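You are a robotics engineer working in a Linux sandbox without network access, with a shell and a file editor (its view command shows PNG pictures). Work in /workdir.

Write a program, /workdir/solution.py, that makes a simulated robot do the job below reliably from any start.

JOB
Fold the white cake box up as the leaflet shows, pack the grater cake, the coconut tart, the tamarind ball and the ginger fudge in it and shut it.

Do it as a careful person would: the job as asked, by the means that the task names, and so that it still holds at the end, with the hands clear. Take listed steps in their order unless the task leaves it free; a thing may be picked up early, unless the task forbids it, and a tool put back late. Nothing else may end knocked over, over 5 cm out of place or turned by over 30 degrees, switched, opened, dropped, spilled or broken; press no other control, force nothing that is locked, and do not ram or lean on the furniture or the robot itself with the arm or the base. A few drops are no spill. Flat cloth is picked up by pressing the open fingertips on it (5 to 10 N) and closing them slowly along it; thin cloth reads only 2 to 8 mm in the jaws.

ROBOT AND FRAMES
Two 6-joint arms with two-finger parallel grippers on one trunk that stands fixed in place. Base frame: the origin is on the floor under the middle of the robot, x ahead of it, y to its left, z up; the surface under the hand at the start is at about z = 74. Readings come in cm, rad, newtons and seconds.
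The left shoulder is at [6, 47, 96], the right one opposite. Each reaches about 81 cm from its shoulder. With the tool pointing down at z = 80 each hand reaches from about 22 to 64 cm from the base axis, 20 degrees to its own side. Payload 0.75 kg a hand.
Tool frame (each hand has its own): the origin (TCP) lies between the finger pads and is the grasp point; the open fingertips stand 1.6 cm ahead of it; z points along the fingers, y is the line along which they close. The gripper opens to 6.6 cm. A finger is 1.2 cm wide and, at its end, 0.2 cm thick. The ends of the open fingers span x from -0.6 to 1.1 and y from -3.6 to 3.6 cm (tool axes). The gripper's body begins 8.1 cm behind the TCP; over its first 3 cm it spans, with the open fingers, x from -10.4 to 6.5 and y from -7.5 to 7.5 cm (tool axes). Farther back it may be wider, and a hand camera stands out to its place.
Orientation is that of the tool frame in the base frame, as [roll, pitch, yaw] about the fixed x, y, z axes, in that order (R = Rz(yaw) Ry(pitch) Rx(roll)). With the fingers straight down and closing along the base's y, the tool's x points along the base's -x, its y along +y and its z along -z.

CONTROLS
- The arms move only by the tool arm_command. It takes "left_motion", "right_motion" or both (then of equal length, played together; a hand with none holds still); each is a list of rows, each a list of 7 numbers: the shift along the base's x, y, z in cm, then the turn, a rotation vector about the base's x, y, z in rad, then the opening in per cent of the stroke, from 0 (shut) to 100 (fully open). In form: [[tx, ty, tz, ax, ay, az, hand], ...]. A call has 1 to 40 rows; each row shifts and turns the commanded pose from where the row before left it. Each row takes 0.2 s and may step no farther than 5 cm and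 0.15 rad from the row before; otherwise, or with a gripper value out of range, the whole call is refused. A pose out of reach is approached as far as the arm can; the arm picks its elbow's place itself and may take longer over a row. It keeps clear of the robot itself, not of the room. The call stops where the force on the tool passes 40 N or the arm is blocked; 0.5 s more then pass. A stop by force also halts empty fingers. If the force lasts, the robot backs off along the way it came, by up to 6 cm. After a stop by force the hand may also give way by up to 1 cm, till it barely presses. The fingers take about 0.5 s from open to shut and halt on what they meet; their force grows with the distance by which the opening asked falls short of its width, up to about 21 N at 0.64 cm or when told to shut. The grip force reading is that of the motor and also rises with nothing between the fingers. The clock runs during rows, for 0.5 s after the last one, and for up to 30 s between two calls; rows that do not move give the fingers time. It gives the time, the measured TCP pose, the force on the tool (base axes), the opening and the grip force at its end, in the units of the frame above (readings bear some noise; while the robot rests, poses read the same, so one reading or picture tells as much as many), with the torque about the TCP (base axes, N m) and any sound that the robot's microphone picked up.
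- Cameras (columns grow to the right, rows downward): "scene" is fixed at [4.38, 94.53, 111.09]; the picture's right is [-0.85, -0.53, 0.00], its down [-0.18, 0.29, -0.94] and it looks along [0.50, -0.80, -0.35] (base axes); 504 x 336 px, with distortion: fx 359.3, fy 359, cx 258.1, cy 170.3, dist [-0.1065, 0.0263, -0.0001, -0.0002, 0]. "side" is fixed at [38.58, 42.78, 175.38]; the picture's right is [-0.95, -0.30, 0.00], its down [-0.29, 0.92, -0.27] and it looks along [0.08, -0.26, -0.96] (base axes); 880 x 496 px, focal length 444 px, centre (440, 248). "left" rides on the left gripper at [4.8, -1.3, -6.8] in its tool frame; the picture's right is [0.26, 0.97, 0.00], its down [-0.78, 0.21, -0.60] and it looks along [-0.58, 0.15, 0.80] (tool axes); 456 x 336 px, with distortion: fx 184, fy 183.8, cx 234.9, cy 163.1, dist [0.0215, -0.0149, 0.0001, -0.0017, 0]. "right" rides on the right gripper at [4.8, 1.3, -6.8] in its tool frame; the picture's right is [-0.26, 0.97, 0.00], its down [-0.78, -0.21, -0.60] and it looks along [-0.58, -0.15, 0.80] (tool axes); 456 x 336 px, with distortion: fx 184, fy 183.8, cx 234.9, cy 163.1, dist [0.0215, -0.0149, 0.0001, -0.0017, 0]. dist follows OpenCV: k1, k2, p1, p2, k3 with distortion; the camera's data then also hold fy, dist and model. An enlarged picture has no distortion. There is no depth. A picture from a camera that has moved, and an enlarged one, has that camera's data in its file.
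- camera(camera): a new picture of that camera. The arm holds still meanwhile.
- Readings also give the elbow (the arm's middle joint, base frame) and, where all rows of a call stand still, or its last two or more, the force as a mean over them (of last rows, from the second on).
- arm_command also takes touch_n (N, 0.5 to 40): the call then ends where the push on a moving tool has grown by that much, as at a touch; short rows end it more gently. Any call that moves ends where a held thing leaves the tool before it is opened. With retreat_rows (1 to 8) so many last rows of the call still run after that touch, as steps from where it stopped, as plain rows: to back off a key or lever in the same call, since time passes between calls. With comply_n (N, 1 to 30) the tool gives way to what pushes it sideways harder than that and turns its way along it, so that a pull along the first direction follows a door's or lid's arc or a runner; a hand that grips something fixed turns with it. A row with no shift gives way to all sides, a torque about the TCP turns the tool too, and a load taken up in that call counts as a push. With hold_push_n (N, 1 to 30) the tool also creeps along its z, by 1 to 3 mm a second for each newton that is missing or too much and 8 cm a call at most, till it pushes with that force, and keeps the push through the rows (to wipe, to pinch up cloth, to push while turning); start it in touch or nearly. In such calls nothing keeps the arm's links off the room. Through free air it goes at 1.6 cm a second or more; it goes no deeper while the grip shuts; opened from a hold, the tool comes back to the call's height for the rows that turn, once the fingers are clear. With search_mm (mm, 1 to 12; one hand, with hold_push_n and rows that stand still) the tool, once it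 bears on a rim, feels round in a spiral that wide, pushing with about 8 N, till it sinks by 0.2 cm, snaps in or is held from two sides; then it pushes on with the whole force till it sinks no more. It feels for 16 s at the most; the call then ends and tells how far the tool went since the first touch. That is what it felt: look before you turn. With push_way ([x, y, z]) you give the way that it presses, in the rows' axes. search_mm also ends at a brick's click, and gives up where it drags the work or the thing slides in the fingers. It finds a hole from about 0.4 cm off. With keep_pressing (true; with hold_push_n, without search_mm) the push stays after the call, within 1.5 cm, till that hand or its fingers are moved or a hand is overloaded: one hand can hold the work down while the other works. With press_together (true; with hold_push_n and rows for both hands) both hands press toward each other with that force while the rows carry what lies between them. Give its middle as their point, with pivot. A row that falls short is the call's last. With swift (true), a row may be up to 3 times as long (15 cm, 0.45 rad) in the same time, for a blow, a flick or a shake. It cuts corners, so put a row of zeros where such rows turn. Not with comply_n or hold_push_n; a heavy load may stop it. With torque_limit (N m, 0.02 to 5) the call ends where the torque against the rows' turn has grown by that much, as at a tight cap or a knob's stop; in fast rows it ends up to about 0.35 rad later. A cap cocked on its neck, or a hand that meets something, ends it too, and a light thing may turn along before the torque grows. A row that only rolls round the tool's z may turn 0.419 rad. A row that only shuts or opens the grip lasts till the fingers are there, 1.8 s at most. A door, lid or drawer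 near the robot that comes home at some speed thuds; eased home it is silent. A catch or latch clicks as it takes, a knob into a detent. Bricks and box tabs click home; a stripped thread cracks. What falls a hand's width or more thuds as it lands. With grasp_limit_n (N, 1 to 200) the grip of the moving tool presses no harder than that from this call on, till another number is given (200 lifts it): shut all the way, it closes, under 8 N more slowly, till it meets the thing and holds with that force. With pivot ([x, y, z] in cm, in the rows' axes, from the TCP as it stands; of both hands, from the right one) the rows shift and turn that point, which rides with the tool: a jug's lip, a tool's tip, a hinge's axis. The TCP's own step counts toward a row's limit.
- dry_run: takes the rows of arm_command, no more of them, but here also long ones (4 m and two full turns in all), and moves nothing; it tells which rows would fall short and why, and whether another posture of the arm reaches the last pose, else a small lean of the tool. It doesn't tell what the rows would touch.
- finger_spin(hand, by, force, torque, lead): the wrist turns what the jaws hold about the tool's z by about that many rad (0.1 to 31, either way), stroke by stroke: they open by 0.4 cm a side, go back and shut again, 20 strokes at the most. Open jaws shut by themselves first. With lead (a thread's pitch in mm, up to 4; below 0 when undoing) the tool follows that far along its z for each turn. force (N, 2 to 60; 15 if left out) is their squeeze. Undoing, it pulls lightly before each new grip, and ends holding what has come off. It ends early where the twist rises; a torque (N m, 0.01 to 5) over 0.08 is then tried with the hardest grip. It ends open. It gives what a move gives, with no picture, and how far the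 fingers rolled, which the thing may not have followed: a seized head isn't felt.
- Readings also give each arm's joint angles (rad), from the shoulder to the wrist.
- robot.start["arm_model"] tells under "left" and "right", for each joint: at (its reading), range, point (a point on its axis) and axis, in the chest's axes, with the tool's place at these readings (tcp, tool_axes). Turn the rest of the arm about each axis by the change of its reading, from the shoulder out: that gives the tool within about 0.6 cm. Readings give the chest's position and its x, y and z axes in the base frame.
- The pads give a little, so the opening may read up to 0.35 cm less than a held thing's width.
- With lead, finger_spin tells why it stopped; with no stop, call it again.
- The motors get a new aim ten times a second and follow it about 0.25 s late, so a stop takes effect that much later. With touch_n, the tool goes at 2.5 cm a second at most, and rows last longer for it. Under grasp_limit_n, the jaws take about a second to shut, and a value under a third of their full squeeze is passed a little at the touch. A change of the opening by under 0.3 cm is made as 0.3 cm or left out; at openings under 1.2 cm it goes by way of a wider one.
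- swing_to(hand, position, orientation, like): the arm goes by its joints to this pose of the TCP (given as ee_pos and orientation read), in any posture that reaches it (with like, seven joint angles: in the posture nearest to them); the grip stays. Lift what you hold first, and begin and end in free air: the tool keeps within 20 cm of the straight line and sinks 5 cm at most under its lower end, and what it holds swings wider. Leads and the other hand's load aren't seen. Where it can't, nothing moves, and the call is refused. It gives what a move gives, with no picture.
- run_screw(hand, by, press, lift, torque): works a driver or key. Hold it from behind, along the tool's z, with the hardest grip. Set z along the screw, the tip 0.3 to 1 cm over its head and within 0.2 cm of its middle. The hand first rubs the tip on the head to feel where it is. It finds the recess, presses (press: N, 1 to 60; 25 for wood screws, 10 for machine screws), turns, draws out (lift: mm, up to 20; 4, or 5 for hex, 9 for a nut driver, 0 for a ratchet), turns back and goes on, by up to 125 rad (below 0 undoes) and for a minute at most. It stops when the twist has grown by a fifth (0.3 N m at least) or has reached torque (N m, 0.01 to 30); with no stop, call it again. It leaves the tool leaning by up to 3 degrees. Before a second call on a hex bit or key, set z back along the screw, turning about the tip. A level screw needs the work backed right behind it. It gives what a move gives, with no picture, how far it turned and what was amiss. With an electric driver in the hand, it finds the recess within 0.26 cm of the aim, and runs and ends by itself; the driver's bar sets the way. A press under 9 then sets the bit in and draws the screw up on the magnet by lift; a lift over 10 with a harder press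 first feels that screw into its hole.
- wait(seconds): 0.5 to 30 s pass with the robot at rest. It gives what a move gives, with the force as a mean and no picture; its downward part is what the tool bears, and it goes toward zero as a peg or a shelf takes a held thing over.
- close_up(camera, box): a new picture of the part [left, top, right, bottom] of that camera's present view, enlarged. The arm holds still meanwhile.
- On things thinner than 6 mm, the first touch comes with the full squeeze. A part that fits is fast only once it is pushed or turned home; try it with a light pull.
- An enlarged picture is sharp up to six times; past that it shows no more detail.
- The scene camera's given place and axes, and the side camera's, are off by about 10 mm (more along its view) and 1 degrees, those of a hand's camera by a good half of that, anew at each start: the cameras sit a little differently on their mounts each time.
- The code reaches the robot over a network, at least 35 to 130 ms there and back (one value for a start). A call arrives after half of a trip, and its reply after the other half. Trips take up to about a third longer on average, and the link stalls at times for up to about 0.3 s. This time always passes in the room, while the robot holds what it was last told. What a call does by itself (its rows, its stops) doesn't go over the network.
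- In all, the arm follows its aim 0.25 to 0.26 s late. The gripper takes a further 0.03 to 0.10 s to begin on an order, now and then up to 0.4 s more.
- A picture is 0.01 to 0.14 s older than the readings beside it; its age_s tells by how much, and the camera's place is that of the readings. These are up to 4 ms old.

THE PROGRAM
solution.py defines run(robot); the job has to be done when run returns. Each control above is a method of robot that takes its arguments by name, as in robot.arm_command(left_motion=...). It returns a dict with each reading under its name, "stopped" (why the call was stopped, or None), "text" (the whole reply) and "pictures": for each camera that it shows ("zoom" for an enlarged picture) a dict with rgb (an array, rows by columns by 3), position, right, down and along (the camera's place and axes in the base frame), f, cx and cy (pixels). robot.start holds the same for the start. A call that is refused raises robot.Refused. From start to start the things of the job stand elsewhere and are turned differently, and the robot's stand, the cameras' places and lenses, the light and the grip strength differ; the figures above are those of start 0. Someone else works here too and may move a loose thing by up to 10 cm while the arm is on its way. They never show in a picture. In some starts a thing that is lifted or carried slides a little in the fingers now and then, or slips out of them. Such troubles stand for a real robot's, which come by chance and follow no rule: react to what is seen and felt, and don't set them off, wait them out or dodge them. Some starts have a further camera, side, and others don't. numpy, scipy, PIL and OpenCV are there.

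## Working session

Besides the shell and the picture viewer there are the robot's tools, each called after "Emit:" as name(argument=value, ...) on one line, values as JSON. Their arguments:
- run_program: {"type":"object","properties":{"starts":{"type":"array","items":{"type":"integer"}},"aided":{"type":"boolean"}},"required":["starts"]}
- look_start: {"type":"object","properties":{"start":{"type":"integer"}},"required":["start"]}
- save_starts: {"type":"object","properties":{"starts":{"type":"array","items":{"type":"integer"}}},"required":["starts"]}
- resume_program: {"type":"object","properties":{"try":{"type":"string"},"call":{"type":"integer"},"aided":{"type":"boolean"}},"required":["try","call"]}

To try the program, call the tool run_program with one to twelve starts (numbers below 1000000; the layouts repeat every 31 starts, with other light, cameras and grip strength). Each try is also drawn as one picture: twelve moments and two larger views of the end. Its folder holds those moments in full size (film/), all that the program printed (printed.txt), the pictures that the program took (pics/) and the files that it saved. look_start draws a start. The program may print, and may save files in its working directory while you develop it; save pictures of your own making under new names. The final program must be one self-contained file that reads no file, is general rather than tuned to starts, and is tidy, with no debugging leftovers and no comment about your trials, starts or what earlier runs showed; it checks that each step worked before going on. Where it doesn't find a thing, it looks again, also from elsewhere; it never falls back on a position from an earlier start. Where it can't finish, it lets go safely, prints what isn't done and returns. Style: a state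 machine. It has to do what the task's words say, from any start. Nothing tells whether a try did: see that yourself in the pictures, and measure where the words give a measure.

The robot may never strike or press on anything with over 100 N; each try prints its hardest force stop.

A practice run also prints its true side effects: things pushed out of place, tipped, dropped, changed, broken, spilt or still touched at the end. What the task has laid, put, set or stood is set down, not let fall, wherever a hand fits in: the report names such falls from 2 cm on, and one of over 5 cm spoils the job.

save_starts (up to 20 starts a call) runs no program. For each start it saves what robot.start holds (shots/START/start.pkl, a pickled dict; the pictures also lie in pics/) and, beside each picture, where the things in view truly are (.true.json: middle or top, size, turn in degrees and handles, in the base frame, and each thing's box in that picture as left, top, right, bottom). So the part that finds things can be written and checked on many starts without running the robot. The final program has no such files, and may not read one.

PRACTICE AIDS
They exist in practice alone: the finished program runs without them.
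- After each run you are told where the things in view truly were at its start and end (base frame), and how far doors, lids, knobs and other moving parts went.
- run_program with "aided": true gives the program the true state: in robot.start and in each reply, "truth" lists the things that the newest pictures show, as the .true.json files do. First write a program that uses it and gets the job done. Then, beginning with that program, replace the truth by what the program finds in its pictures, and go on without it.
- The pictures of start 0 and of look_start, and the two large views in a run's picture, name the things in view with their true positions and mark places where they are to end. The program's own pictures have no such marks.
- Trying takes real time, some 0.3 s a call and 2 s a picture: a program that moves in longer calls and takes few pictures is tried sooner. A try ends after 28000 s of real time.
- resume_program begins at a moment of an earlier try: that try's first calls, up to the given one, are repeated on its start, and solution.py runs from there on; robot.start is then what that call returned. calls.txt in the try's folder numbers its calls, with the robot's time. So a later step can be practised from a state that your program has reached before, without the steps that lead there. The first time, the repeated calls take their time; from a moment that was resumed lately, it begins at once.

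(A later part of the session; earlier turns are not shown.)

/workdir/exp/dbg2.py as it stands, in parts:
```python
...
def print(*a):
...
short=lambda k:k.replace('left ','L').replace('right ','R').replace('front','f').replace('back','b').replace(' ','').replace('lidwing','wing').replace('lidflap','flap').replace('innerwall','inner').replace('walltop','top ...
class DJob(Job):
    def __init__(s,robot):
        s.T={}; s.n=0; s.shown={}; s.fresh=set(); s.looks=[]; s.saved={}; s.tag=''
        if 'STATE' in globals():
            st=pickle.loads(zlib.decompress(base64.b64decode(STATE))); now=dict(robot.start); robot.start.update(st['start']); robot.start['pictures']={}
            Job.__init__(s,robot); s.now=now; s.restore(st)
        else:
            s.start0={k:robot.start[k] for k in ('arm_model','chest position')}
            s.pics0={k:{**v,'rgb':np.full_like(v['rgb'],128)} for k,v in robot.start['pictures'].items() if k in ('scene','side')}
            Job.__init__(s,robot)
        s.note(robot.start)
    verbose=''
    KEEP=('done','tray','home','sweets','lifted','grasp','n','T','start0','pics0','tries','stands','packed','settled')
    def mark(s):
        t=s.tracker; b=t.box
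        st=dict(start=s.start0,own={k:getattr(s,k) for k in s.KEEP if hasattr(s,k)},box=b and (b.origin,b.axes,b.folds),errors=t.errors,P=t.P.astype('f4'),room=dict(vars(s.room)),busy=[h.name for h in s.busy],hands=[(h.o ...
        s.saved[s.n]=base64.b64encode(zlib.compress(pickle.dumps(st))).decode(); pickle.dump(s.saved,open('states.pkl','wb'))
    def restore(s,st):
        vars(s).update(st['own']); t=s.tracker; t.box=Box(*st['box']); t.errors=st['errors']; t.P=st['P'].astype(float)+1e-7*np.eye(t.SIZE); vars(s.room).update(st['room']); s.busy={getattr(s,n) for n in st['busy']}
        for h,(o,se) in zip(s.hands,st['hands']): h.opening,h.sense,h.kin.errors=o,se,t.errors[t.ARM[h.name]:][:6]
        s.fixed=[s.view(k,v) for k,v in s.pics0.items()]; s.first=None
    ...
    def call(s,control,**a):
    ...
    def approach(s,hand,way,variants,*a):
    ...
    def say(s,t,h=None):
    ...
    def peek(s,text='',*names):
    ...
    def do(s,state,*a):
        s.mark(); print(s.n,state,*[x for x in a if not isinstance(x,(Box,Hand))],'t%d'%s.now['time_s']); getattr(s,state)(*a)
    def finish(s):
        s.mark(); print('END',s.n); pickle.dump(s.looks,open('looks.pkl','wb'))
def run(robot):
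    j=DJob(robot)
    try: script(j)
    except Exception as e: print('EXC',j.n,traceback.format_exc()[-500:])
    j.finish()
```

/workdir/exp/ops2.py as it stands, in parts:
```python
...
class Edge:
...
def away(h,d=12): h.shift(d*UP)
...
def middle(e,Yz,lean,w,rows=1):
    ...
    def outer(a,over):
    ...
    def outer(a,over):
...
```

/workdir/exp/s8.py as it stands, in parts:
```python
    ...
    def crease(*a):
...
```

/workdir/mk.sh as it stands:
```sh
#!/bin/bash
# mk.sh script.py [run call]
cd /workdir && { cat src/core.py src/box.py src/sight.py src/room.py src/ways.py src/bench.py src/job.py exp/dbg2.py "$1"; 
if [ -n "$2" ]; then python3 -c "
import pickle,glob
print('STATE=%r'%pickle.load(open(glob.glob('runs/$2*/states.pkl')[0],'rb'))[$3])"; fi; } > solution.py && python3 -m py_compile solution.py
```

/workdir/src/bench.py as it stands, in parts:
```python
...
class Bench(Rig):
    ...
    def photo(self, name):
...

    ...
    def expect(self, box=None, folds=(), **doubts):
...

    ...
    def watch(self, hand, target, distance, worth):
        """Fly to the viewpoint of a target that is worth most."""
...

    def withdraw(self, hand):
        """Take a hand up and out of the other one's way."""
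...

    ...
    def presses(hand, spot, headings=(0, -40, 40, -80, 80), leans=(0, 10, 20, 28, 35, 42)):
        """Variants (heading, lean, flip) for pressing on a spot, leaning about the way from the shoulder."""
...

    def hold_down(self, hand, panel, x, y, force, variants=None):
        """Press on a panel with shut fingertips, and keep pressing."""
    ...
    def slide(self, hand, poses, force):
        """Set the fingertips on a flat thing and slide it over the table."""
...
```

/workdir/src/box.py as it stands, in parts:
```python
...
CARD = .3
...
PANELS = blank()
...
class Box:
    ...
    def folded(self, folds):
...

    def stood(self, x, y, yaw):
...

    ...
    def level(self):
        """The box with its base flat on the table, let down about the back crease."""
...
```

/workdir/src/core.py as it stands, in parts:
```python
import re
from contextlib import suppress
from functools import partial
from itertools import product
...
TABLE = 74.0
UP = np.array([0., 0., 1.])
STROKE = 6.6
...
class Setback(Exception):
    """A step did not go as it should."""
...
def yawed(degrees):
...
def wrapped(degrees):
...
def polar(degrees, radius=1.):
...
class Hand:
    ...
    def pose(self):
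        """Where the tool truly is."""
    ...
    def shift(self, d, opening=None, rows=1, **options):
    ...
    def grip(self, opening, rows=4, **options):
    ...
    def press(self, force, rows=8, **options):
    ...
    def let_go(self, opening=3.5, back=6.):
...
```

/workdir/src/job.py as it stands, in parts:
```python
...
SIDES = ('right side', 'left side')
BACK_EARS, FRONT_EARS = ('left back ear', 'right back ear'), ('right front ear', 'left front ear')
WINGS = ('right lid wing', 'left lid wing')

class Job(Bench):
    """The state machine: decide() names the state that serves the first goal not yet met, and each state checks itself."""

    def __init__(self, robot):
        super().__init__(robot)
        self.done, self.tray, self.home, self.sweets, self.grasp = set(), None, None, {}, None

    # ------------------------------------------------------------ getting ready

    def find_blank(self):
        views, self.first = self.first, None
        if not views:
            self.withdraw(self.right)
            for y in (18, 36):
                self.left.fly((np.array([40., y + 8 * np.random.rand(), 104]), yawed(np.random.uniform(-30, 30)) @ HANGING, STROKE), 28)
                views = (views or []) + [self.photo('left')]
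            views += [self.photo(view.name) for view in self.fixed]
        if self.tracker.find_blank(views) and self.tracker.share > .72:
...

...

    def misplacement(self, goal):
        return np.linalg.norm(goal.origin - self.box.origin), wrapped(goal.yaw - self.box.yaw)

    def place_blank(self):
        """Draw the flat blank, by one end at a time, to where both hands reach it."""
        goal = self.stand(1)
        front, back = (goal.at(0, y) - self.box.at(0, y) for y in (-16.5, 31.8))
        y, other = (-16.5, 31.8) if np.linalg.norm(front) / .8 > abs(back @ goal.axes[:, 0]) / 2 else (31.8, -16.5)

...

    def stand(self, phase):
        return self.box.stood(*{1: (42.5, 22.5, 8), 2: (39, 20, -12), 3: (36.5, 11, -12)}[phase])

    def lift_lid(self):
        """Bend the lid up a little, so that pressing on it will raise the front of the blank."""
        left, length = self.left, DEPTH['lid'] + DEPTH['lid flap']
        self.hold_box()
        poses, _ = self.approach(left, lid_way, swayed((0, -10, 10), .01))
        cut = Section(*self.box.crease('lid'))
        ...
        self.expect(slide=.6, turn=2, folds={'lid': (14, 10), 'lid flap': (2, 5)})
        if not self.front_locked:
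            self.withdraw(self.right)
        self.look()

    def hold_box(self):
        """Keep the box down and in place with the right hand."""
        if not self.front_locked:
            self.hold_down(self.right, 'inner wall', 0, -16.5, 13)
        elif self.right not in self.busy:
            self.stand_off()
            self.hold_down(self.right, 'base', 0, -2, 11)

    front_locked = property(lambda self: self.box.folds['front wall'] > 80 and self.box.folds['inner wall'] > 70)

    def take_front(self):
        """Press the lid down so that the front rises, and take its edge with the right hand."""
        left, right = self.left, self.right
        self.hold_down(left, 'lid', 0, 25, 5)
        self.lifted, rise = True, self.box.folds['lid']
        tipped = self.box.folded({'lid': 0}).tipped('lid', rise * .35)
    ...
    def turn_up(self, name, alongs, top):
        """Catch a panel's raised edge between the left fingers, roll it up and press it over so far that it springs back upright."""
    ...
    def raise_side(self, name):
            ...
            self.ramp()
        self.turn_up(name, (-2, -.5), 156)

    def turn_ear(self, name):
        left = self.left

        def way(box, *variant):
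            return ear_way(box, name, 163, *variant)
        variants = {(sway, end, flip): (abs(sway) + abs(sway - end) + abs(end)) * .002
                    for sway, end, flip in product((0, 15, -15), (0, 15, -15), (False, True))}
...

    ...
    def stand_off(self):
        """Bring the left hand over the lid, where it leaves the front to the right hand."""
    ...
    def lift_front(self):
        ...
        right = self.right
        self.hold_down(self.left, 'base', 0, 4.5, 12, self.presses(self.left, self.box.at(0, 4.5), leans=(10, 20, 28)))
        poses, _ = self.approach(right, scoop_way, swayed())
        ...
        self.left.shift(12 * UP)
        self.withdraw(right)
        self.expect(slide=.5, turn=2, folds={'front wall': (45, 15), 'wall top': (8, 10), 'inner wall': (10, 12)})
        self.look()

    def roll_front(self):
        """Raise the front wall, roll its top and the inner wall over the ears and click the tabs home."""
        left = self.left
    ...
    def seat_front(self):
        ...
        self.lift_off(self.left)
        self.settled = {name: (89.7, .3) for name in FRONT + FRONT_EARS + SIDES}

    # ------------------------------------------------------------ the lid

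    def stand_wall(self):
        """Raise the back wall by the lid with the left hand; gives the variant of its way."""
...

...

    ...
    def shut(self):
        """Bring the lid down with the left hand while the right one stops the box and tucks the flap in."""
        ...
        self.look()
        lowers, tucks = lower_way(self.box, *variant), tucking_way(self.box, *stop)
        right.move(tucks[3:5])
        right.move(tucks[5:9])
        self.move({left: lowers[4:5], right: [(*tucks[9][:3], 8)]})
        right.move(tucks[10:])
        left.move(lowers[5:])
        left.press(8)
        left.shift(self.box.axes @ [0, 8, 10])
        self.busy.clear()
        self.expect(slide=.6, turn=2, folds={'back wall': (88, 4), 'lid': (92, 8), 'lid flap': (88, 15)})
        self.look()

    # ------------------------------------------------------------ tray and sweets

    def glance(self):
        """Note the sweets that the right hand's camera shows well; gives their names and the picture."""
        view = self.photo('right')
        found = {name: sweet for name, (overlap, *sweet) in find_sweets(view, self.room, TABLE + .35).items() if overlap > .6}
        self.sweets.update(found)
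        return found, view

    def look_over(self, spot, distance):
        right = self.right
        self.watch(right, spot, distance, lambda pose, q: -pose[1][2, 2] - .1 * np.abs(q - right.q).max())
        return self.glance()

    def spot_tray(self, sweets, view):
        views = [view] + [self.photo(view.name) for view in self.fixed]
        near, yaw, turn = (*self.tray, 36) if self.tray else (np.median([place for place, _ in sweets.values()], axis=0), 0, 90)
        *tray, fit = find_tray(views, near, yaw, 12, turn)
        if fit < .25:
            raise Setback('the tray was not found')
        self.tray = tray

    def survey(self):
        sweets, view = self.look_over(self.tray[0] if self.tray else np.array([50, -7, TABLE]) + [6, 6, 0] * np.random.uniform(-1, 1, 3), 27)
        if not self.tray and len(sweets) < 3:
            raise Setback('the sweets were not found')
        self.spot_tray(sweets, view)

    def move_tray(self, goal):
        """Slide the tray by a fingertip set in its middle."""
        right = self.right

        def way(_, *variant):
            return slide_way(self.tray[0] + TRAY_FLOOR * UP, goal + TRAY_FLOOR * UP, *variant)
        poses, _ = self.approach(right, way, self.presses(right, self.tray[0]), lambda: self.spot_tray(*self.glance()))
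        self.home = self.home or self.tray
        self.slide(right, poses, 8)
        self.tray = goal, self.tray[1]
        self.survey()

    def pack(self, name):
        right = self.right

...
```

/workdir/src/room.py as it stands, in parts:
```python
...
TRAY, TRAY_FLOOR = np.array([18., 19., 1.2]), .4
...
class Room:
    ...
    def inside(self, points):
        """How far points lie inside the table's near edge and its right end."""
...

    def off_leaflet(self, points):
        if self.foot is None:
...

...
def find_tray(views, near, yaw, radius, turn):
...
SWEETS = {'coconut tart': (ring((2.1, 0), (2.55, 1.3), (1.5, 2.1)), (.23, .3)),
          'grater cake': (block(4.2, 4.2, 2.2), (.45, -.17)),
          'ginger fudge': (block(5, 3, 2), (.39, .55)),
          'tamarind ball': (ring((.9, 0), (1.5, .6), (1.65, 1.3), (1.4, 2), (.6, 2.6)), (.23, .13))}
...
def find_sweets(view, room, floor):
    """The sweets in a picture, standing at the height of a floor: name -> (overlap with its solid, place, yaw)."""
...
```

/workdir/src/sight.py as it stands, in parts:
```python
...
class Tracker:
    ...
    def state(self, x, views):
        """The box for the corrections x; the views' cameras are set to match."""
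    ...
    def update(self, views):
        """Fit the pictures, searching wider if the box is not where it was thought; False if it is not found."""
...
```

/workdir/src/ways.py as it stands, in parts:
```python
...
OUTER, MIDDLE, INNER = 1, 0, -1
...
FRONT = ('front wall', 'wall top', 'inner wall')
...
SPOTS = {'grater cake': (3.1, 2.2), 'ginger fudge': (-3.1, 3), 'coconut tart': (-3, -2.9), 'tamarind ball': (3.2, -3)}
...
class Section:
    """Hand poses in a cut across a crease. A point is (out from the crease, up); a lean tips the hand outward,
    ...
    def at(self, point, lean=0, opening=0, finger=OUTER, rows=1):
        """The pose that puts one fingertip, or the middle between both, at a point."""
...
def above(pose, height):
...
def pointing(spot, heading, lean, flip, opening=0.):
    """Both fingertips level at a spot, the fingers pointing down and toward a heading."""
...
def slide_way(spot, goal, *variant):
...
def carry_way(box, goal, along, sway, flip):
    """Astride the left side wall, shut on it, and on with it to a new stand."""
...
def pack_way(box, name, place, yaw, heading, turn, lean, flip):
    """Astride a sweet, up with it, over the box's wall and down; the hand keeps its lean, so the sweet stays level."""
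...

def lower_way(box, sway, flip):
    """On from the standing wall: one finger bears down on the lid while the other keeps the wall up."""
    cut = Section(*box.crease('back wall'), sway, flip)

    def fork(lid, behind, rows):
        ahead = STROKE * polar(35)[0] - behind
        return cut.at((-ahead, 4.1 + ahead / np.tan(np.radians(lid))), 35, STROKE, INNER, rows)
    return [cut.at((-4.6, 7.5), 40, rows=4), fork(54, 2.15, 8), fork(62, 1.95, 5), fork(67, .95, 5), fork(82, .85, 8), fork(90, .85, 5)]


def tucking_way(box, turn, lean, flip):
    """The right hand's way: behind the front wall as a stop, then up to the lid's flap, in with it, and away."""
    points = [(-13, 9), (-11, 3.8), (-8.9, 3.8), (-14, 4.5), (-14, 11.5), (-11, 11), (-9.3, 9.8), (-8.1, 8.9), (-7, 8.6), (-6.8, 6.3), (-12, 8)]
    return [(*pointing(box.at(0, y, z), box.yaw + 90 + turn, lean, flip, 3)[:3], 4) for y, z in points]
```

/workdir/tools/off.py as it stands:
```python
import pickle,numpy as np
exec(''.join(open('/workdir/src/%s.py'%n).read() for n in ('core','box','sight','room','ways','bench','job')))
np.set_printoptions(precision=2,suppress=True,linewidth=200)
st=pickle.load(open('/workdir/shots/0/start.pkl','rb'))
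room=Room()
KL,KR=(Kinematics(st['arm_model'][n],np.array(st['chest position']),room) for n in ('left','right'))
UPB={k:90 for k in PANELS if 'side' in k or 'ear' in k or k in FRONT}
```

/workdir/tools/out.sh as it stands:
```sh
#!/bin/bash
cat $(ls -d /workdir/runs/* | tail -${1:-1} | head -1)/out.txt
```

```bash
cd /workdir; tools/out.sh;  python3 tools/pk.py last zoom 4 330 -16:
```

```text
639 carry t872
   644 0.88 0.3s (34.9 7.9 -15) d[-0.5 -0.1  0.1] 0 fwall=90/89 top=90/88 inner=90/91 bwall=36/35 lid=10/12 flap=60/? Lside=90/90 Lfear=90/? Lbear=88/88 Lwing=104/103 Rside=90/90 Rfear=90/? Rbear=90/90 Rwing=100/?
      l [3, -10, 0] m0.24
   652 0.88 0.2s (36.0 18.1 -12) d[-0.4 -0.2  0.1] -0
653 shut t889
   658 0.88 0.3s (36.0 18.2 -12) d[-0.4 -0.1  0.1] -0
      r [0, 48, 0] m0.09
   667 0.81 0.3s (36.1 18.7 -12) d[-0.4 -0.2  0.1] -0
      l [0, 0] m0.51
   675 0.79 2.9s (36.1 18.8 -12) d[-0.4 -0.1  0.1] -0 bwall=93/90 lid=27/30
EXC 676 ~~^^^^^^^^^^^^^^^^^^^^^^^^^^^^^^^^^^^
  File "solution.py", line 206, in move
    self.rig.move({self: way}, **options)
    ~~~~~~~~~~~~~^^^^^^^^^^^^^^^^^^^^^^^^
  File "solution.py", line 1648, in move
    mv(ways,*a,**k)
    ~~^^^^^^^^^^^^^
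  File "solution.py", line 279, in move
    raise Setback(reply['stopped'])
<run_path>.Setback: stopped in row 14 (left hand): the force on the tool passed its limit at 45 N (the readings are from after the stop); the commanded pose is now the measured one

END 676
```

View /workdir/view/a.png

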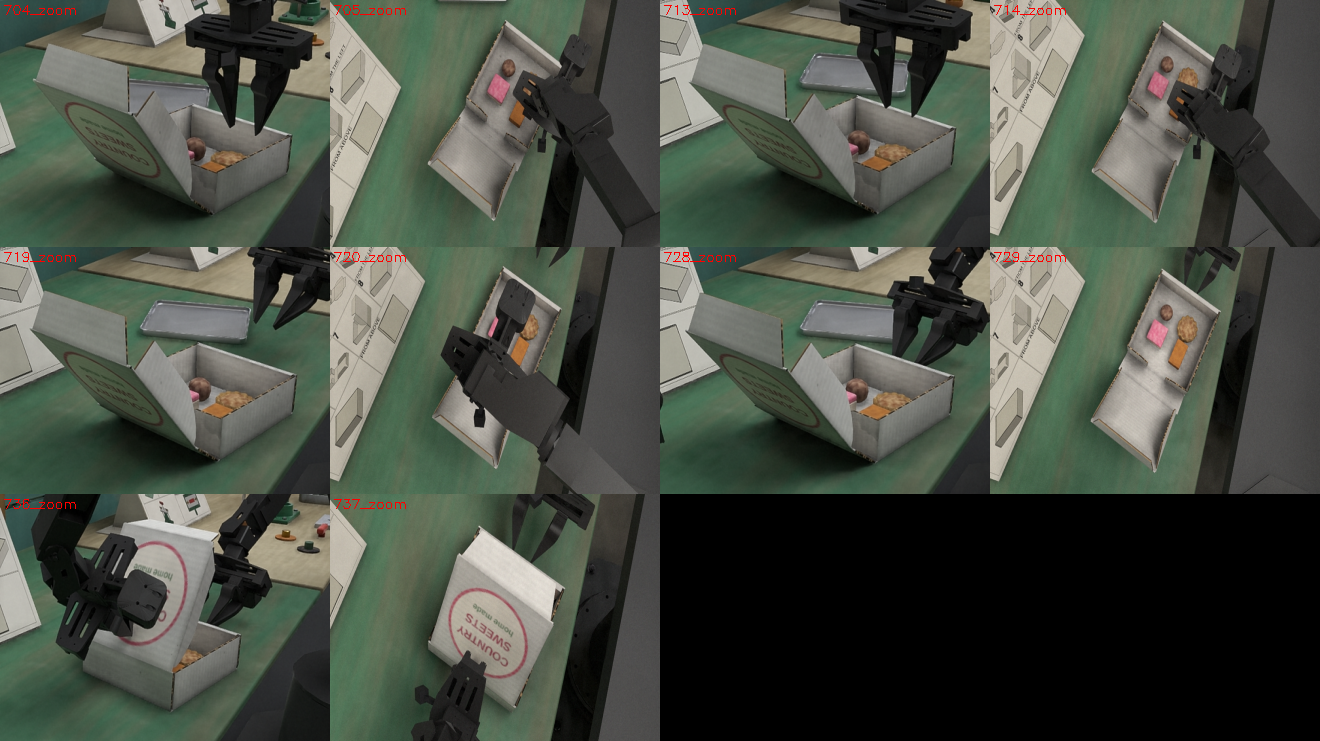

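```bash
cd /workdir; python3 - <<'E'
s=open('src/ways.py').read()
a=s.index("def lower_way")
s=s[:a]+'''def lower_way(box, sway, flip):
    """On from the standing wall: one finger bears down on the lid while the other stands behind the wall."""
    cut = Section(*box.crease('back wall'), sway, flip)

    def fork(lid, behind, rows):
        ahead = STROKE * polar(35)[0] - behind
        return cut.at((-ahead, 5.2 + ahead / np.tan(np.radians(lid))), 35, STROKE, INNER, rows)
    return [cut.at((-4.2, 8.3), 40, rows=4), fork(53, 2.1, 8), fork(58, 1.3, 4), fork(64, .6, 5), fork(80, .6, 8)]


def stop_way(box, turn, lean, flip):
    """The right hand's way: behind the front wall as a stop, then up to the lid's flap, in with it, and away."""
    def on_flap(lid, flap, radius):
        return box.folded({'back wall': 88, 'lid': lid, 'lid flap': flap}).at(0, 29.86 + radius, -.45, 'lid flap')
    lid, flap = np.clip(box.folds['lid'] + box.folds['back wall'] - 88, 56, 72), min(box.folds['lid flap'], 70)
    spots = [box.at(0, y, z) for y, z in ((-13, 9), (-11, 4), (-9.2, 4), (-14, 4.5), (-14, 11.5))]
    spots += [on_flap(lid, angle, 2.7) for angle in (flap - 35, flap, 85, 112)] + [on_flap(79, 115, 2), box.at(0, -12, 9)]
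    return [(*pointing(spot, box.yaw + 90 + turn, lean, flip, 3)[:3], 4) for spot in spots]
'''
open('src/ways.py','w').write(s)
s=open('src/job.py').read()
s=s.replace("tucking_way","stop_way").replace("""        left.move(lowers[5:])
        left.press(8)
""","""        left.press(12, 12)
""").replace("{left: lowers[4:5],","{left: lowers[4:],")
open('src/job.py','w').write(s)
E
cat > exp/s10.py <<'E'
def script(j):
    left=j.left; j.peekY=2; j.peekR=50
    mv=j.move
    def move(ways,*a,**k):
        mv(ways,*a,**k)
        if j.busy:
            for h in ways: j.say('',h)
            j.peek('','back wall','lid','lid flap')
    j.move=move
    j.do('shut')
    j.call('wait',seconds=20); j.peek('','back wall','lid','lid flap')
E
./mk.sh exp/s10.py 164 653
```

```text
(no output)
```

Emit:
resume_program(try="164_start0", call=653, aided=true)

```text
start 0: the program ran to its end; ended at 962 s after 46 calls; force stops 0; side effects: none; picture: runs/165_start0/film.png
truly, at the start (base frame, cm): white cake box middle [41.0, 19.8, 74.1], turned 17.0 degrees; grater cake middle [45.0, -8.2, 75.5], turned -69.0 degrees; white cake box inside top [41.0, 19.9, 74.3], turned 17.0 degrees; coconut tart middle [47.3, -15.9, 75.4], turned -73.0 degrees; tamarind ball middle [53.0, -5.7, 75.7], turned -73.0 degrees; ginger fudge middle [55.4, -13.4, 75.4], turned 7.0 degrees; white cake box left side middle [30.9, 16.7, 74.1], turned to 0.0 degrees (shut 90.0, open 0.0); white cake box left front ear middle [34.1, 5.9, 74.1], turned to -0.0 degrees (shut 90.0, open 0.0); white cake box front wall middle [44.2, 9.1, 74.1], turned to -0.0 degrees (shut 90.0, open 0.0); white cake box wall top middle [45.0, 6.4, 74.1], turned to -0.0 degrees (shut 90.0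, open 0.0); white cake box left back ear middle [27.7, 27.3, 74.1], turned to 0.0 degrees (shut 90.0, open 0.0); cooling tray middle [50.2, -10.8, 74.6], turned -73.0 degrees; white cake box inner wall middle [45.8, 3.8, 74.1], turned to 0.0 degrees (shut 90.0, open 0.0); white cake box back wall middle [37.9, 30.4, 74.1], turned to -0.0 degrees (shut 90.0, open 0.0); white cake box right side middle [51.2, 22.8, 74.1], turned to 0.0 degrees (shut 90.0, open 0.0); white cake box right front ear middle [54.4, 12.0, 74.1], turned to -0.0 degrees (shut 90.0, open 0.0)
truly, at the end (base frame, cm): white cake box middle [36.4, 19.4, 74.1], turned -12.0 degrees; grater cake middle [40.0, 20.5, 75.4], turned -11.0 degrees; white cake box inside top [36.4, 19.6, 74.3], turned -12.0 degrees; coconut tart middle [33.1, 17.0, 75.3], turned -44.0 degrees; tamarind ball middle [39.0, 15.7, 75.6], turned -45.0 degrees; ginger fudge middle [33.9, 22.6, 75.3], turned 78.0 degrees; white cake box wall top middle [34.7, 11.2, 79.1], turned to 87.5 degrees (shut 90.0, open 0.0); white cake box front wall middle [34.6, 10.9, 76.6], turned to 89.4 degrees (shut 90.0, open 0.0); white cake box inner wall middle [34.8, 11.6, 76.7], turned to 91.6 degrees (shut 90.0, open 0.0); white cake box lid flap middle [34.9, 12.0, 76.4], turned to 85.0 degrees (shut 90.0, open 0.0); white cake box left front ear middle [29.6, 12.3, 76.6], turned to 89.6 degrees (shut 90.0, open 0.0); white cake box back wall middle [38.2, 28.0, 76.6], turned to 87.6 degrees (shut 90.0, open 0.0); white cake box right back ear middle [43.4, 26.5, 76.6], turned to 89.4 degrees (shut 90.0, open 0.0); white cake box left back ear middle [32.8, 28.7, 76.6], turned to 89.4 degrees (shut 90.0, open 0.0); white cake box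 lid middle [36.6, 20.1, 78.7], turned to 94.7 degrees (shut 90.0, open 0.0); white cake box left lid wing middle [29.4, 21.3, 76.8], turned to 102.2 degrees (shut 90.0, open 0.0)
truly, parts that move: white cake box left side turns from 90 (shut) to 0 (open) degrees: 0 at the start, 0 to 89.6 on the way, 89.6 at the end; white cake box left front ear turns from 90 (shut) to 0 (open) degrees: -0 at the start, -0 to 89.6 on the way, 89.6 at the end; white cake box front wall turns from 90 (shut) to 0 (open) degrees: -0 at the start, -0 to 89.4 on the way, 89.4 at the end; white cake box wall top turns from 90 (shut) to 0 (open) degrees: -0 at the start, -0 to 88.3 on the way, 87.5 at the end; white cake box left back ear turns from 90 (shut) to 0 (open) degrees: 0 at the start, 0 to 90.1 on the way, 89.4 at the end; white cake box inner wall turns from 90 (shut) to 0 (open) degrees: 0 at the start, 0 to 91.6 on the way, 91.6 at the end; white cake box back wall turns from 90 (shut) to 0 (open) degrees: -0 at the start, -0 to 90.5 on the way, 87.6 at the end; white cake box right side turns from 90 (shut) to 0 (open) degrees: 0 at the start, 0 to 89.7 on the way, 89.6 at the end
```

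```bash
cd /workdir; tools/out.sh;  python3 tools/pk.py last zoom 5 264 -15:
```

```text
653 shut t889
   658 0.88 0.3s (36.0 18.2 -12) d[-0.4 -0.1  0.1] -0 fwall=90/89 top=90/88 inner=90/91 bwall=37/? lid=9/12 flap=61/58 Lside=90/89 Lfear=90/90 Lbear=88/? Lwing=104/103 Rside=90/90 Rfear=90/? Rbear=90/90 Rwing=100/100
      r [0, 48, 0] m0.09
   667 0.83 0.2s (36.0 18.5 -12) d[-0.5 -0.2  0.1] -0
      l [0, 0] m0.51
   675 0.80 1.0s (36.0 18.6 -12) d[-0.5 -0.1  0.1] -0 bwall=93/90 lid=28/30
      676  l w6.53 (0.2 9.2 4.0) (0.1 3.9 7.8) F -10 4 5
      peek 677  bwall=90.5 lid=59.6 flap=57.5 box [36.5 18.6] -12.0
   681 0.82 0.6s (36.0 18.5 -12) d[-0.5 -0.1  0.1] -0 lid=61/60
      682  r w2.96 (-1.3 -13.9 11.6) (1.6 -13.9 11.6) F 0 1 -5
      peek 683  bwall=90.5 lid=60.1 flap=57.5 box [36.5 18.6] -12.0
      684  r w2.96 (-1.5 -6.5 10.4) (1.5 -6.4 10.4) F -2 -15 5
      peek 685  bwall=84.3 lid=69.3 flap=96.4 box [36.6 18.7] -12.0
      686  l w6.60 (-0.1 9.3 2.6) (-0.1 3.9 6.3) F 5 2 7
      686  r w2.96 (-1.3 -7.3 6.4) (1.6 -7.4 6.4) F 1 -3 2
      peek 687  bwall=86.3 lid=81.3 flap=97.1 box [36.6 19. ] -12.0
      688  r w2.96 (-1.9 -11.6 9.1) (1.0 -11.6 9.0) F 3 10 -6
      peek 689  bwall=86.4 lid=81.7 flap=91.5 box [36.5 19. ] -12.0
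      690  l w6.60 (-0.2 9.1 1.0) (-0.2 3.7 4.9) F 0 3 15
      peek 691  bwall=87.8 lid=94.6 flap=85.2 box [36.6 19. ] -12.0
      692  l w6.56 (-0.2 17.0 10.5) (-0.3 11.7 14.2) F -2 -1 -7
      peek 693  bwall=87.6 lid=94.7 flap=85.0 box [36.4 19.4] -12.0
   697 0.95 1.4s (36.0 19.2 -12) d[-0.4 -0.2  0.1] 0 lid=95/95 flap=125/85
      peek 699  bwall=87.6 lid=94.7 flap=85.0 box [36.4 19.4] -12.0
END 699
```

View /workdir/view/a.png

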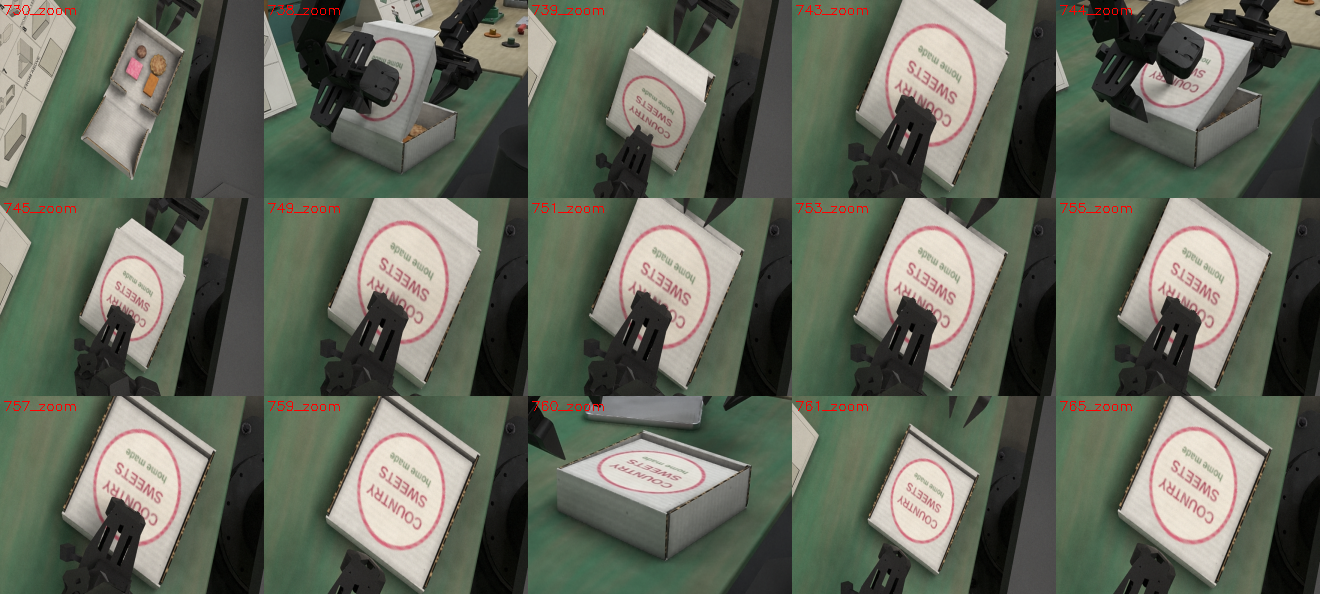

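```bash
cd /workdir; python3 - <<'E'
s=open('src/job.py').read()
a=s.index("class Job(Bench):"); b=s.index("    # ------------------------------------------------------------ getting ready")
s=s[:a]+'''class Job(Bench):
    """The states of the job. Each one ends with a look, so that what follows rests on what has really come about."""

    def __init__(self, robot):
        super().__init__(robot)
        self.done, self.tries, self.tops = set(), Counter(), dict.fromkeys(SIDES, 156.)
        self.tray, self.home, self.sweets, self.grasp = None, None, {}, None

'''+s[b:]
a=s.index("    def misplacement("); b=s.index("    def place_blank(")
s=s[:a]+s[b:]
a=s.index("    def stand(self, phase)"); b=s.index("    def lift_lid(")
s=s[:a]+s[b:]
s=s.replace("""    def place_blank(self):""","""    def place_blank(self, goal):""").replace("        goal = self.stand(1)\n","")
s=s.replace("""        if not self.front_locked:
            self.withdraw(self.right)
        self.look()

    def hold_box(self):
        \"\"\"Keep the box down and in place with the right hand.\"\"\"
        if not self.front_locked:
            self.hold_down(self.right, 'inner wall', 0, -16.5, 13)
        elif self.right not in self.busy:
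            self.stand_off()
            self.hold_down(self.right, 'base', 0, -2, 11)

    front_locked = property(lambda self: self.box.folds['front wall'] > 80 and self.box.folds['inner wall'] > 70)
""","""        self.withdraw(self.right)
        self.look()
""").replace("""        self.hold_box()
        poses, _ = self.approach(left, lid_way""","""        self.withdraw(left)
        self.hold_down(self.right, 'inner wall', 0, -16.5, 13)
        poses, _ = self.approach(left, lid_way""")
s=s.replace("""        self.turn_up(name, (-2, -.5), 156)
""","""        self.turn_up(name, (-2, -.5), self.tops[name])
        if self.box.folds[name] > 70:
            self.tops[name] = min(self.tops[name] + (92 - self.box.folds[name]) / .6, 170)
""")
s=s.replace("""        left = self.left

        def way(box, *variant):
            return carry_way(box, goal, *variant)""","""        left = self.left
        self.withdraw(self.right)

        def way(box, *variant):
            return carry_way(box, goal, *variant)""")
s=s.replace("""        left = self.left
        poses, variant = self.approach(left, roll_way""","""        left = self.left
        self.withdraw(self.right)
        poses, variant = self.approach(left, roll_way""")
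s=s.replace("""        self.hold_down(self.left, 'base', 0, 4.5, 12,""","""        self.withdraw(right)
        self.hold_down(self.left, 'base', 0, 4.5, 12,""")
s=s.replace("""        self.settled = {name: (89.7, .3) for name in FRONT + FRONT_EARS + SIDES}
""","""        self.settled = {name: (89.7, .3) for name in FRONT + FRONT_EARS + SIDES}
        self.done.add('front seated')
""")
s=s.replace("""    def stand_wall(self):""","""    def hold_box(self):
        if self.right not in self.busy:
            self.stand_off()
            self.hold_down(self.right, 'base', 0, -2, 11)

    def raise_wing(self, name):
        self.hold_box()
        self.turn_up(name, (24, 22), 174)

    def raise_flap(self, name):
        \"\"\"Fold the flap up, but not for good: its spring against the front wall is what will hold the lid shut.\"\"\"
        self.hold_box()
        self.turn_up(name, (0, -3, 3), 122)

    def stand_wall(self):""")
s=s.replace("""        tucks, stop = self.approach(right, stop_way, variants)
""","""        self.withdraw(left)
        tucks, stop = self.approach(right, stop_way, variants)
""")
s=s.replace("""        lowers, tucks = lower_way(""","""        if self.box.folds['back wall'] < 78 or not 138 < self.opened < 163:
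            raise Setback('the lid did not come down as it should')
        lowers, tucks = lower_way(""")
s=s.replace("""        self.expect(slide=.6, turn=2, folds={'back wall': (88, 4), 'lid': (92, 8), 'lid flap': (88, 15)})
        self.look()
""","""        self.withdraw(right)
        self.expect(slide=.6, turn=2, folds={'back wall': (88, 4), 'lid': (94, 8), 'lid flap': (85, 2)})
        self.look()

    opened = property(lambda self: self.box.folds['back wall'] + self.box.folds['lid'])
""").replace("self.opened","self.closure").replace("opened = property","closure = property")
a=s.index("    def glance(self)")
s=s[:a]+'''    def glance(self):
        """Note the sweets that the right hand's camera shows well; gives those and the picture."""
        view = self.photo('right')
        found = {name: sweet for name, (overlap, *sweet) in find_sweets(view, self.room, TABLE + .35).items() if overlap > .6}
        self.sweets.update(found)
        return found, view

    def look_over(self, spot, distance, jitter=0):
        right = self.right
        self.withdraw(self.left)
        spot = spot + np.r_[np.random.uniform(-jitter, jitter, 2), 0]
        self.watch(right, spot, distance, lambda pose, q: -pose[1][2, 2] - .1 * np.abs(q - right.q).max())
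        return self.glance()

    def spot_tray(self, sweets, view):
        views = [view] + [self.photo(view.name) for view in self.fixed]
        near, yaw, turn = (*self.tray, 36) if self.tray else (np.median([place for place, _ in sweets.values()], axis=0), 0, 90)
        *tray, fit = find_tray(views, near, yaw, 12, turn)
        if fit < .25:
            raise Setback('the tray was not found')
        self.tray = tray

    def survey(self):
        sweets, view = self.look_over(self.tray[0] if self.tray else np.array([50, -7, TABLE]), 27, 3)
        if not self.tray and len(sweets) < 3:
            raise Setback('the sweets were not found')
        self.spot_tray(sweets, view)

    def move_tray(self, goal):
        """Slide the tray by a fingertip set in its middle."""
        right = self.right

        def way(_, *variant):
            return slide_way(self.tray[0] + TRAY_FLOOR * UP, goal + TRAY_FLOOR * UP, *variant)
        self.withdraw(self.left)
        poses, _ = self.approach(right, way, self.presses(right, self.tray[0]), lambda: self.spot_tray(*self.glance()))
        self.home = self.home or self.tray
        self.slide(right, poses, 8)
        self.tray, self.sweets = (goal, self.tray[1]), {}
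        self.survey()
        self.withdraw(right)

    def seek(self, name):
        """Look for a sweet on the tray, in the box, between the two and round about."""
        for share, jitter in ((0, 2), (1, 2), (.5, 3), (0, 12), (1, 12), (.5, 18)):
            if name in self.look_over(self.tray[0] + share * (self.box.origin - self.tray[0]), 27, jitter)[0]:
                return

    def crowding(self, name, pose):
        """By how much the open fingers round a sweet lack room beside the others and the box's walls."""
        p, R, opening = pose
        tips = p + np.outer([-.5, .5], R[:, 1] * opening)
        walls = np.abs(np.abs((tips - self.box.origin) @ self.box.axes)[:, :2].max(1) - 8.3)
        others = [np.linalg.norm((tips - place)[:, :2], axis=1) - 2.4 for other, (place, _) in self.sweets.items() if other != name]
        return max(0, 1.2 - np.min([walls] + others))

    def pack(self, name):
        right = self.right

        def way(box, *variant):
            return pack_way(box, name, *self.sweets[name], *variant)

        def look():
            if name not in self.glance()[0]:
                del self.sweets[name]
                raise Setback('the %s is not where it was' % name)
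        self.withdraw(self.left)
        variants = {(heading, turn, lean, flip): lean * .004 + abs(turn) * .004 + abs(heading - 50) * .0005
                    + .2 * self.crowding(name, way(self.box, heading, turn, lean, flip)[2])
                    for heading in range(-70, 171, 30) for turn in (0, -12) for lean in (0, 10, 16, 21, 26) for flip in (False, True)}
        poses, variant = self.approach(right, way, variants, look)
        right.reach(poses[1], .25)
        right.move([(*poses[2], 4)])
        right.grip(0, 6, grasp_limit_n=3)
        try:
            self.bring(name, partial(way, variant=variant) if False else lambda box: way(box, *variant))
        except Setback:
            del self.sweets[name]
            if right.width > 1.2:
                right.move([above((right.p, None, 0), max(0, poses[3][0][2] - right.p[2])), poses[3], (*poses[2][:2], 0)], laden=True)
            raise

    def bring(self, name, way):
        """Take the sweet in the right hand to its spot in the box, and set it down."""
        right = self.right

        def carry(poses):
            right.move(poses, laden=True)
            if right.width < 1.2:
                raise Setback('the %s is not in the hand' % name)
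        carry(way(self.box)[3:5])
        self.look()
        poses = way(self.box)
        carry(poses[4:6])
        carry([(*poses[6], 4)])
        right.grip(right.width + .9, 5)
        right.shift(9 * UP)
        self.sweets[name] = self.box.at(*SPOTS[name], CARD), 0
        self.done.add(name)

    def check_packing(self):
        """See that each sweet lies in the box, clear of where the lid's wings and flap will go."""
        seen = {}
        for jitter in (0, 4, 4):
            if len(seen) < len(SPOTS):
                seen.update(self.look_over(self.box.origin, 23, jitter)[0])
        self.look()
        self.sweets = seen
        for name in SPOTS:
            if name in seen:
                x, y, _ = ((SWEETS[name][0] @ yawed(seen[name][1]).T + seen[name][0] - self.box.origin) @ self.box.axes).T
            if name not in seen or np.abs(x).max() > 6.9 or y.min() < -6.9 or y.max() > 8.3:
                self.done.discard(name)
        if self.done >= set(SPOTS):
            self.done.add('packed')
'''
s=s.replace("self.bring(name, partial(way, variant=variant) if False else lambda box: way(box, *variant))","self.bring(name, lambda box: way(box, *variant))")
open('src/job.py','w').write(s)
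s=open('src/core.py').read()
s=s.replace("import re\n","import re\nfrom collections import Counter\n")
open('src/core.py','w').write(s)
s=open('src/room.py').read()
s=s.replace("""    def off_leaflet(""","""    def leaflet_at(self, y):
        \"\"\"The x of the leaflet's foot.\"\"\"
        return self.foot[0] - (y - self.foot[1]) * self.facing[1, 0] / self.facing[0, 0]

    def off_leaflet(""")
open('src/room.py','w').write(s)
E
cat > src/machine.py <<'E'


# ---------------------------------------------------------------- the state machine

class Machine(Job):
    """decide() names the state that serves the first goal not yet met; a setback leads to recover() and a new decision."""
    PATIENCE = {'place_blank': 14, 'carry': 16, 'move_tray': 8, 'take_front': 8, 'lift_lid': 8}
    STIRRED = {'lift_lid': ('lid',), 'take_front': ('lid', 'inner wall'), 'soften_back': ('lid', 'back wall'),
               'lift_front': FRONT, 'roll_front': FRONT, 'raise_back': ('back wall', 'lid'), 'shut': ('back wall', 'lid', 'lid flap')}

    # ------------------------------------------------------------ where things should stand

    def stand(self, phase):
        """Where the box is within reach of both hands for a phase of the work."""
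        edge, shoulder = self.room.corner[0], self.right.kin.shoulder
        if phase == 'flat':
            return self.box.stood(max(np.clip(self.room.leaflet_at(22) - 18.5, 39.5, 42.5), edge + 9.5), 22.5, 8)
        if phase == 'front':
            return self.box.stood(max(39, edge + 9), 20, -12)
        x = max({'packing': 35, 'shutting': 36}.get(phase, 37.5), edge + 6)
        y = shoulder[1] + np.sqrt((62.3 if phase == 'packing' else 65.5) ** 2 - (x - shoulder[0]) ** 2)
        if phase == 'packing':
            return self.box.stood(x, y, -15)
        if phase == 'shutting':
            stands = [self.box.stood(x, y + shift, -12) for shift in range(14)]
            return next((box for box in stands if self.gap([box], *(self.home or self.tray)) > .5), stands[-1])
        lid = min(43.2, self.room.leaflet_at(35) - 19) if phase == 'right lid wing' else 45
        return self.box.stood(x, y, -np.degrees(np.arcsin((lid - x) / 24)))

    @staticmethod
    def gap(boxes, place, yaw, front=8.8):
        """How far a tray at a place is from boxes that reach so far to the front."""
        points = np.array([box.at(x, y) for box in boxes for x in np.linspace(-8.3, 8.3, 5) for y in np.linspace(-front, 8, 6)])
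        return (np.abs((points - place) @ yawed(yaw)) - TRAY / 2)[:, :2].max(1).min()

    def tray_goal(self):
        """The nearest place at which the tray is on the table, within reach and out of the way."""
        here, yaw = self.tray
        flat, packing = [self.stand('flat'), self.stand('front')], [self.stand('packing')]

        def cost(place):
            gap = min(self.gap(flat, place, yaw, 20), self.gap(packing, place, yaw))
            reach = np.linalg.norm((place - self.right.kin.shoulder)[:2])
            return max(0, 2 - gap) + max(0, reach - 60) + 2 * max(0, 8 - self.room.inside(place)) + .1 * np.linalg.norm(place - here)
        best = min((np.array([x, y, TABLE]) for x in range(42, 62, 2) for y in np.arange(-24, 0, 1.5)), key=cost)
        return best if cost(here) > cost(best) + 1 else None

    def astray(self, phase, cm, degrees):
        goal = self.stand(phase)
        return np.linalg.norm(goal.origin - self.box.origin) > cm or abs(wrapped(goal.yaw - self.box.yaw)) > degrees

    def unfolded(self, names, good, enough):
        """The first of some panels that has not yet stood well; after two tries, less will do."""
        for name in names:
            if self.box.folds[name] >= (good if self.tries[name] < 2 else enough):
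                self.done.add(name)
        return next((name for name in names if name not in self.done), None)

    # ------------------------------------------------------------ deciding

    def decide(self):
        for stage in (self.get_ready, self.fold_sides, self.fold_front, self.fold_lid, self.fill, self.finish):
            step = stage()
            if step:
                return step

    def get_ready(self):
        if 'found' not in self.done:
            return self.find_blank,
        if 'lost' in self.done:
            return self.find_again,
        if 'left learnt' not in self.done:
            return self.learn_left,
        if not self.tray:
            return self.survey,
        if 'tray placed' not in self.done:
            goal = self.tray_goal()
            if goal is not None and self.tries['move_tray'] < 3:
                return self.move_tray, goal
            self.done.add('tray placed')

    def fold_sides(self):
        side, ear = self.unfolded(SIDES, 88.3, 85), self.unfolded(BACK_EARS, 83, 76)
        if not side and not ear and 'back softened' in self.done:
            return self.holding_front and (self.release_front,)
        if self.holding_front:
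            return (self.raise_side, side) if side else (self.turn_ear, ear) if ear else (self.soften_back,)
        if self.astray('flat', 2.2, 6):
            return self.place_blank, self.stand('flat')
        if 'right learnt' not in self.done:
            return self.learn_right,
        return (self.lift_lid,) if self.box.folds['lid'] < 9 else (self.take_front,)

    def fold_front(self):
        if 'front seated' in self.done:
            return None
        if self.box.folds['front wall'] > 82:
            return self.seat_front,
        ear = self.unfolded(FRONT_EARS, 83, 76)
        if self.astray('front', 3.5, 10):
            return self.carry, self.stand('front')
        if ear:
            return self.turn_front_ear, ear
        return (self.lift_front,) if self.box.folds['front wall'] < 30 else (self.roll_front,)

    def fold_lid(self):
        wing, flap = self.unfolded(WINGS, 90, 87), self.unfolded(['lid flap'], 45, 40)
        if wing:
            outward = (self.box.at(0, 24) - self.stand(wing).at(0, 24))[0] * (1 if wing == 'right lid wing' else -1)
            if self.astray(wing, 2.5, 12) or outward > (1 if wing == 'right lid wing' else 2.5):
                return self.carry, self.stand(wing)
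            return self.raise_wing, wing
        if flap or 'back raised' not in self.done:
            if self.astray('left lid wing', 3.5, 15):
                return self.carry, self.stand('left lid wing')
            return (self.raise_flap, flap) if flap else (self.raise_back,)

    def fill(self):
        if 'packed' in self.done:
            return None
        name = next((name for name in SPOTS if name not in self.done), None)
        if not name:
            return self.check_packing,
        if self.astray('packing', 1.5, 8):
            return self.carry, self.stand('packing')
        return (self.pack if name in self.sweets else self.seek), name

    def finish(self):
        if self.closure < 178:
            return (self.carry, self.stand('shutting')) if self.astray('shutting', 2, 8) else (self.shut,)
        if self.home and np.linalg.norm(self.tray[0] - self.home[0]) > 2:
            return self.move_tray, self.home[0]

    # ------------------------------------------------------------ setbacks

    def let_go_of_all(self):
        for hand in self.hands:
            if not (hand is self.right and self.holding_front):
                with suppress(Setback):
                    if self.box and hand.tip[2] < TABLE + self.headroom:
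                        hand.let_go(min(max(hand.width + 1.5, 3), STROKE), 5)
                with suppress(Setback):
                    self.withdraw(hand)

    def recover(self, stirred):
        """Let go, and see how things stand now."""
        self.let_go_of_all()
        self.lifted &= self.holding_front
        if self.box:
            self.expect(slide=1.5, turn=5, bend=3, folds={name: (self.box.folds[name], 28) for name in stirred})
            try:
                self.look(self.left)
            except Setback:
                self.done.add('lost')

    def find_again(self):
        """Look for the box from elsewhere, with less trust in what was known of it."""
        self.grasp, self.lifted = None, False
        self.let_go_of_all()
        spot = self.box.at(*np.random.uniform(-6, 6, 2))
        self.watch(self.left, spot, 30, lambda pose, q: -pose[1][2, 2] + .2 * np.random.rand())
        self.expect(self.box.level(), slide=3, turn=10, bend=8)
        if self.tracker.update([self.photo(name) for name in ['left'] + [view.name for view in self.fixed]]):
            self.look()
            self.done.discard('lost')

    def step(self, state, *arguments):
        """Run one state; False if it has been tried too often."""
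        names = [name for name in arguments if isinstance(name, str)]
        key = names[0] if names and state != self.seek else state.__name__
        self.tries[key] += 1
        if self.tries[key] > self.PATIENCE.get(key, 6):
            return False
        try:
            state(*arguments)
        except Setback as setback:
            print('%s: %s' % (' '.join([state.__name__] + names), setback))
            self.recover(self.STIRRED.get(state.__name__, set(names) & set(PANELS)))
        return True

    def run(self):
        step = self.decide()
        while step and self.step(*step):
            step = self.decide()
        self.grasp = None
        self.let_go_of_all()
        if step:
            goals = {'the box is not folded': 'back raised' in self.done, 'the sweets are not all packed': 'packed' in self.done,
                     'the lid is not shut': 'packed' in self.done and self.closure >= 178}
            undone = [text for text, met in goals.items() if not met] or ['the tray is not back in its place']
            print('Gave up at %s: %s.' % (step[0].__name__, ', '.join(undone)))
        else:
            print('The box is folded, packed and shut.')


def run(robot):
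    Machine(robot).run()
E
sed -i 's#src/job.py exp/dbg2.py#src/job.py src/machine.py exp/dbg2.py#' mk.sh
sed -i "s/'bench','job')/'bench','job','machine')/" tools/off.py
python3 - <<'E'
s=open('/workdir/exp/dbg2.py').read()
s=s.replace("class DJob(Job):","class DJob(Machine):").replace("'packed','settled')","'packed','settled','tops')")
s=s.replace("    def finish(s):\n        s.mark()","""    def step(s,state,*a):
        s.mark(); print(s.n,state.__name__,*[x for x in a if not isinstance(x,Box)],'t%d'%s.now['time_s'])
        if getattr(s,'until',None)==state.__name__: raise SystemError('until')
        return Machine.step(s,state,*a)
    def close(s):
        s.mark()""").replace("j.finish()","j.close()")
open('/workdir/exp/dbg2.py','w').write(s)
E
cat > exp/all.py <<'E'
def script(j):
    j.run()
E
python3 - <<'E'
import pickle
R=pickle.load(open('/workdir/view/rooms.pkl','rb')); r=R[0]; print(type(R),len(R),type(r), list(r) if isinstance(r,dict) else [type(x) for x in r])
E
```

```text
<class 'dict'> 31 <class 'dict'> ['foot', 'facing', 'corner', 'T', 'tray', 'tray_yaw', 'sweets']
```

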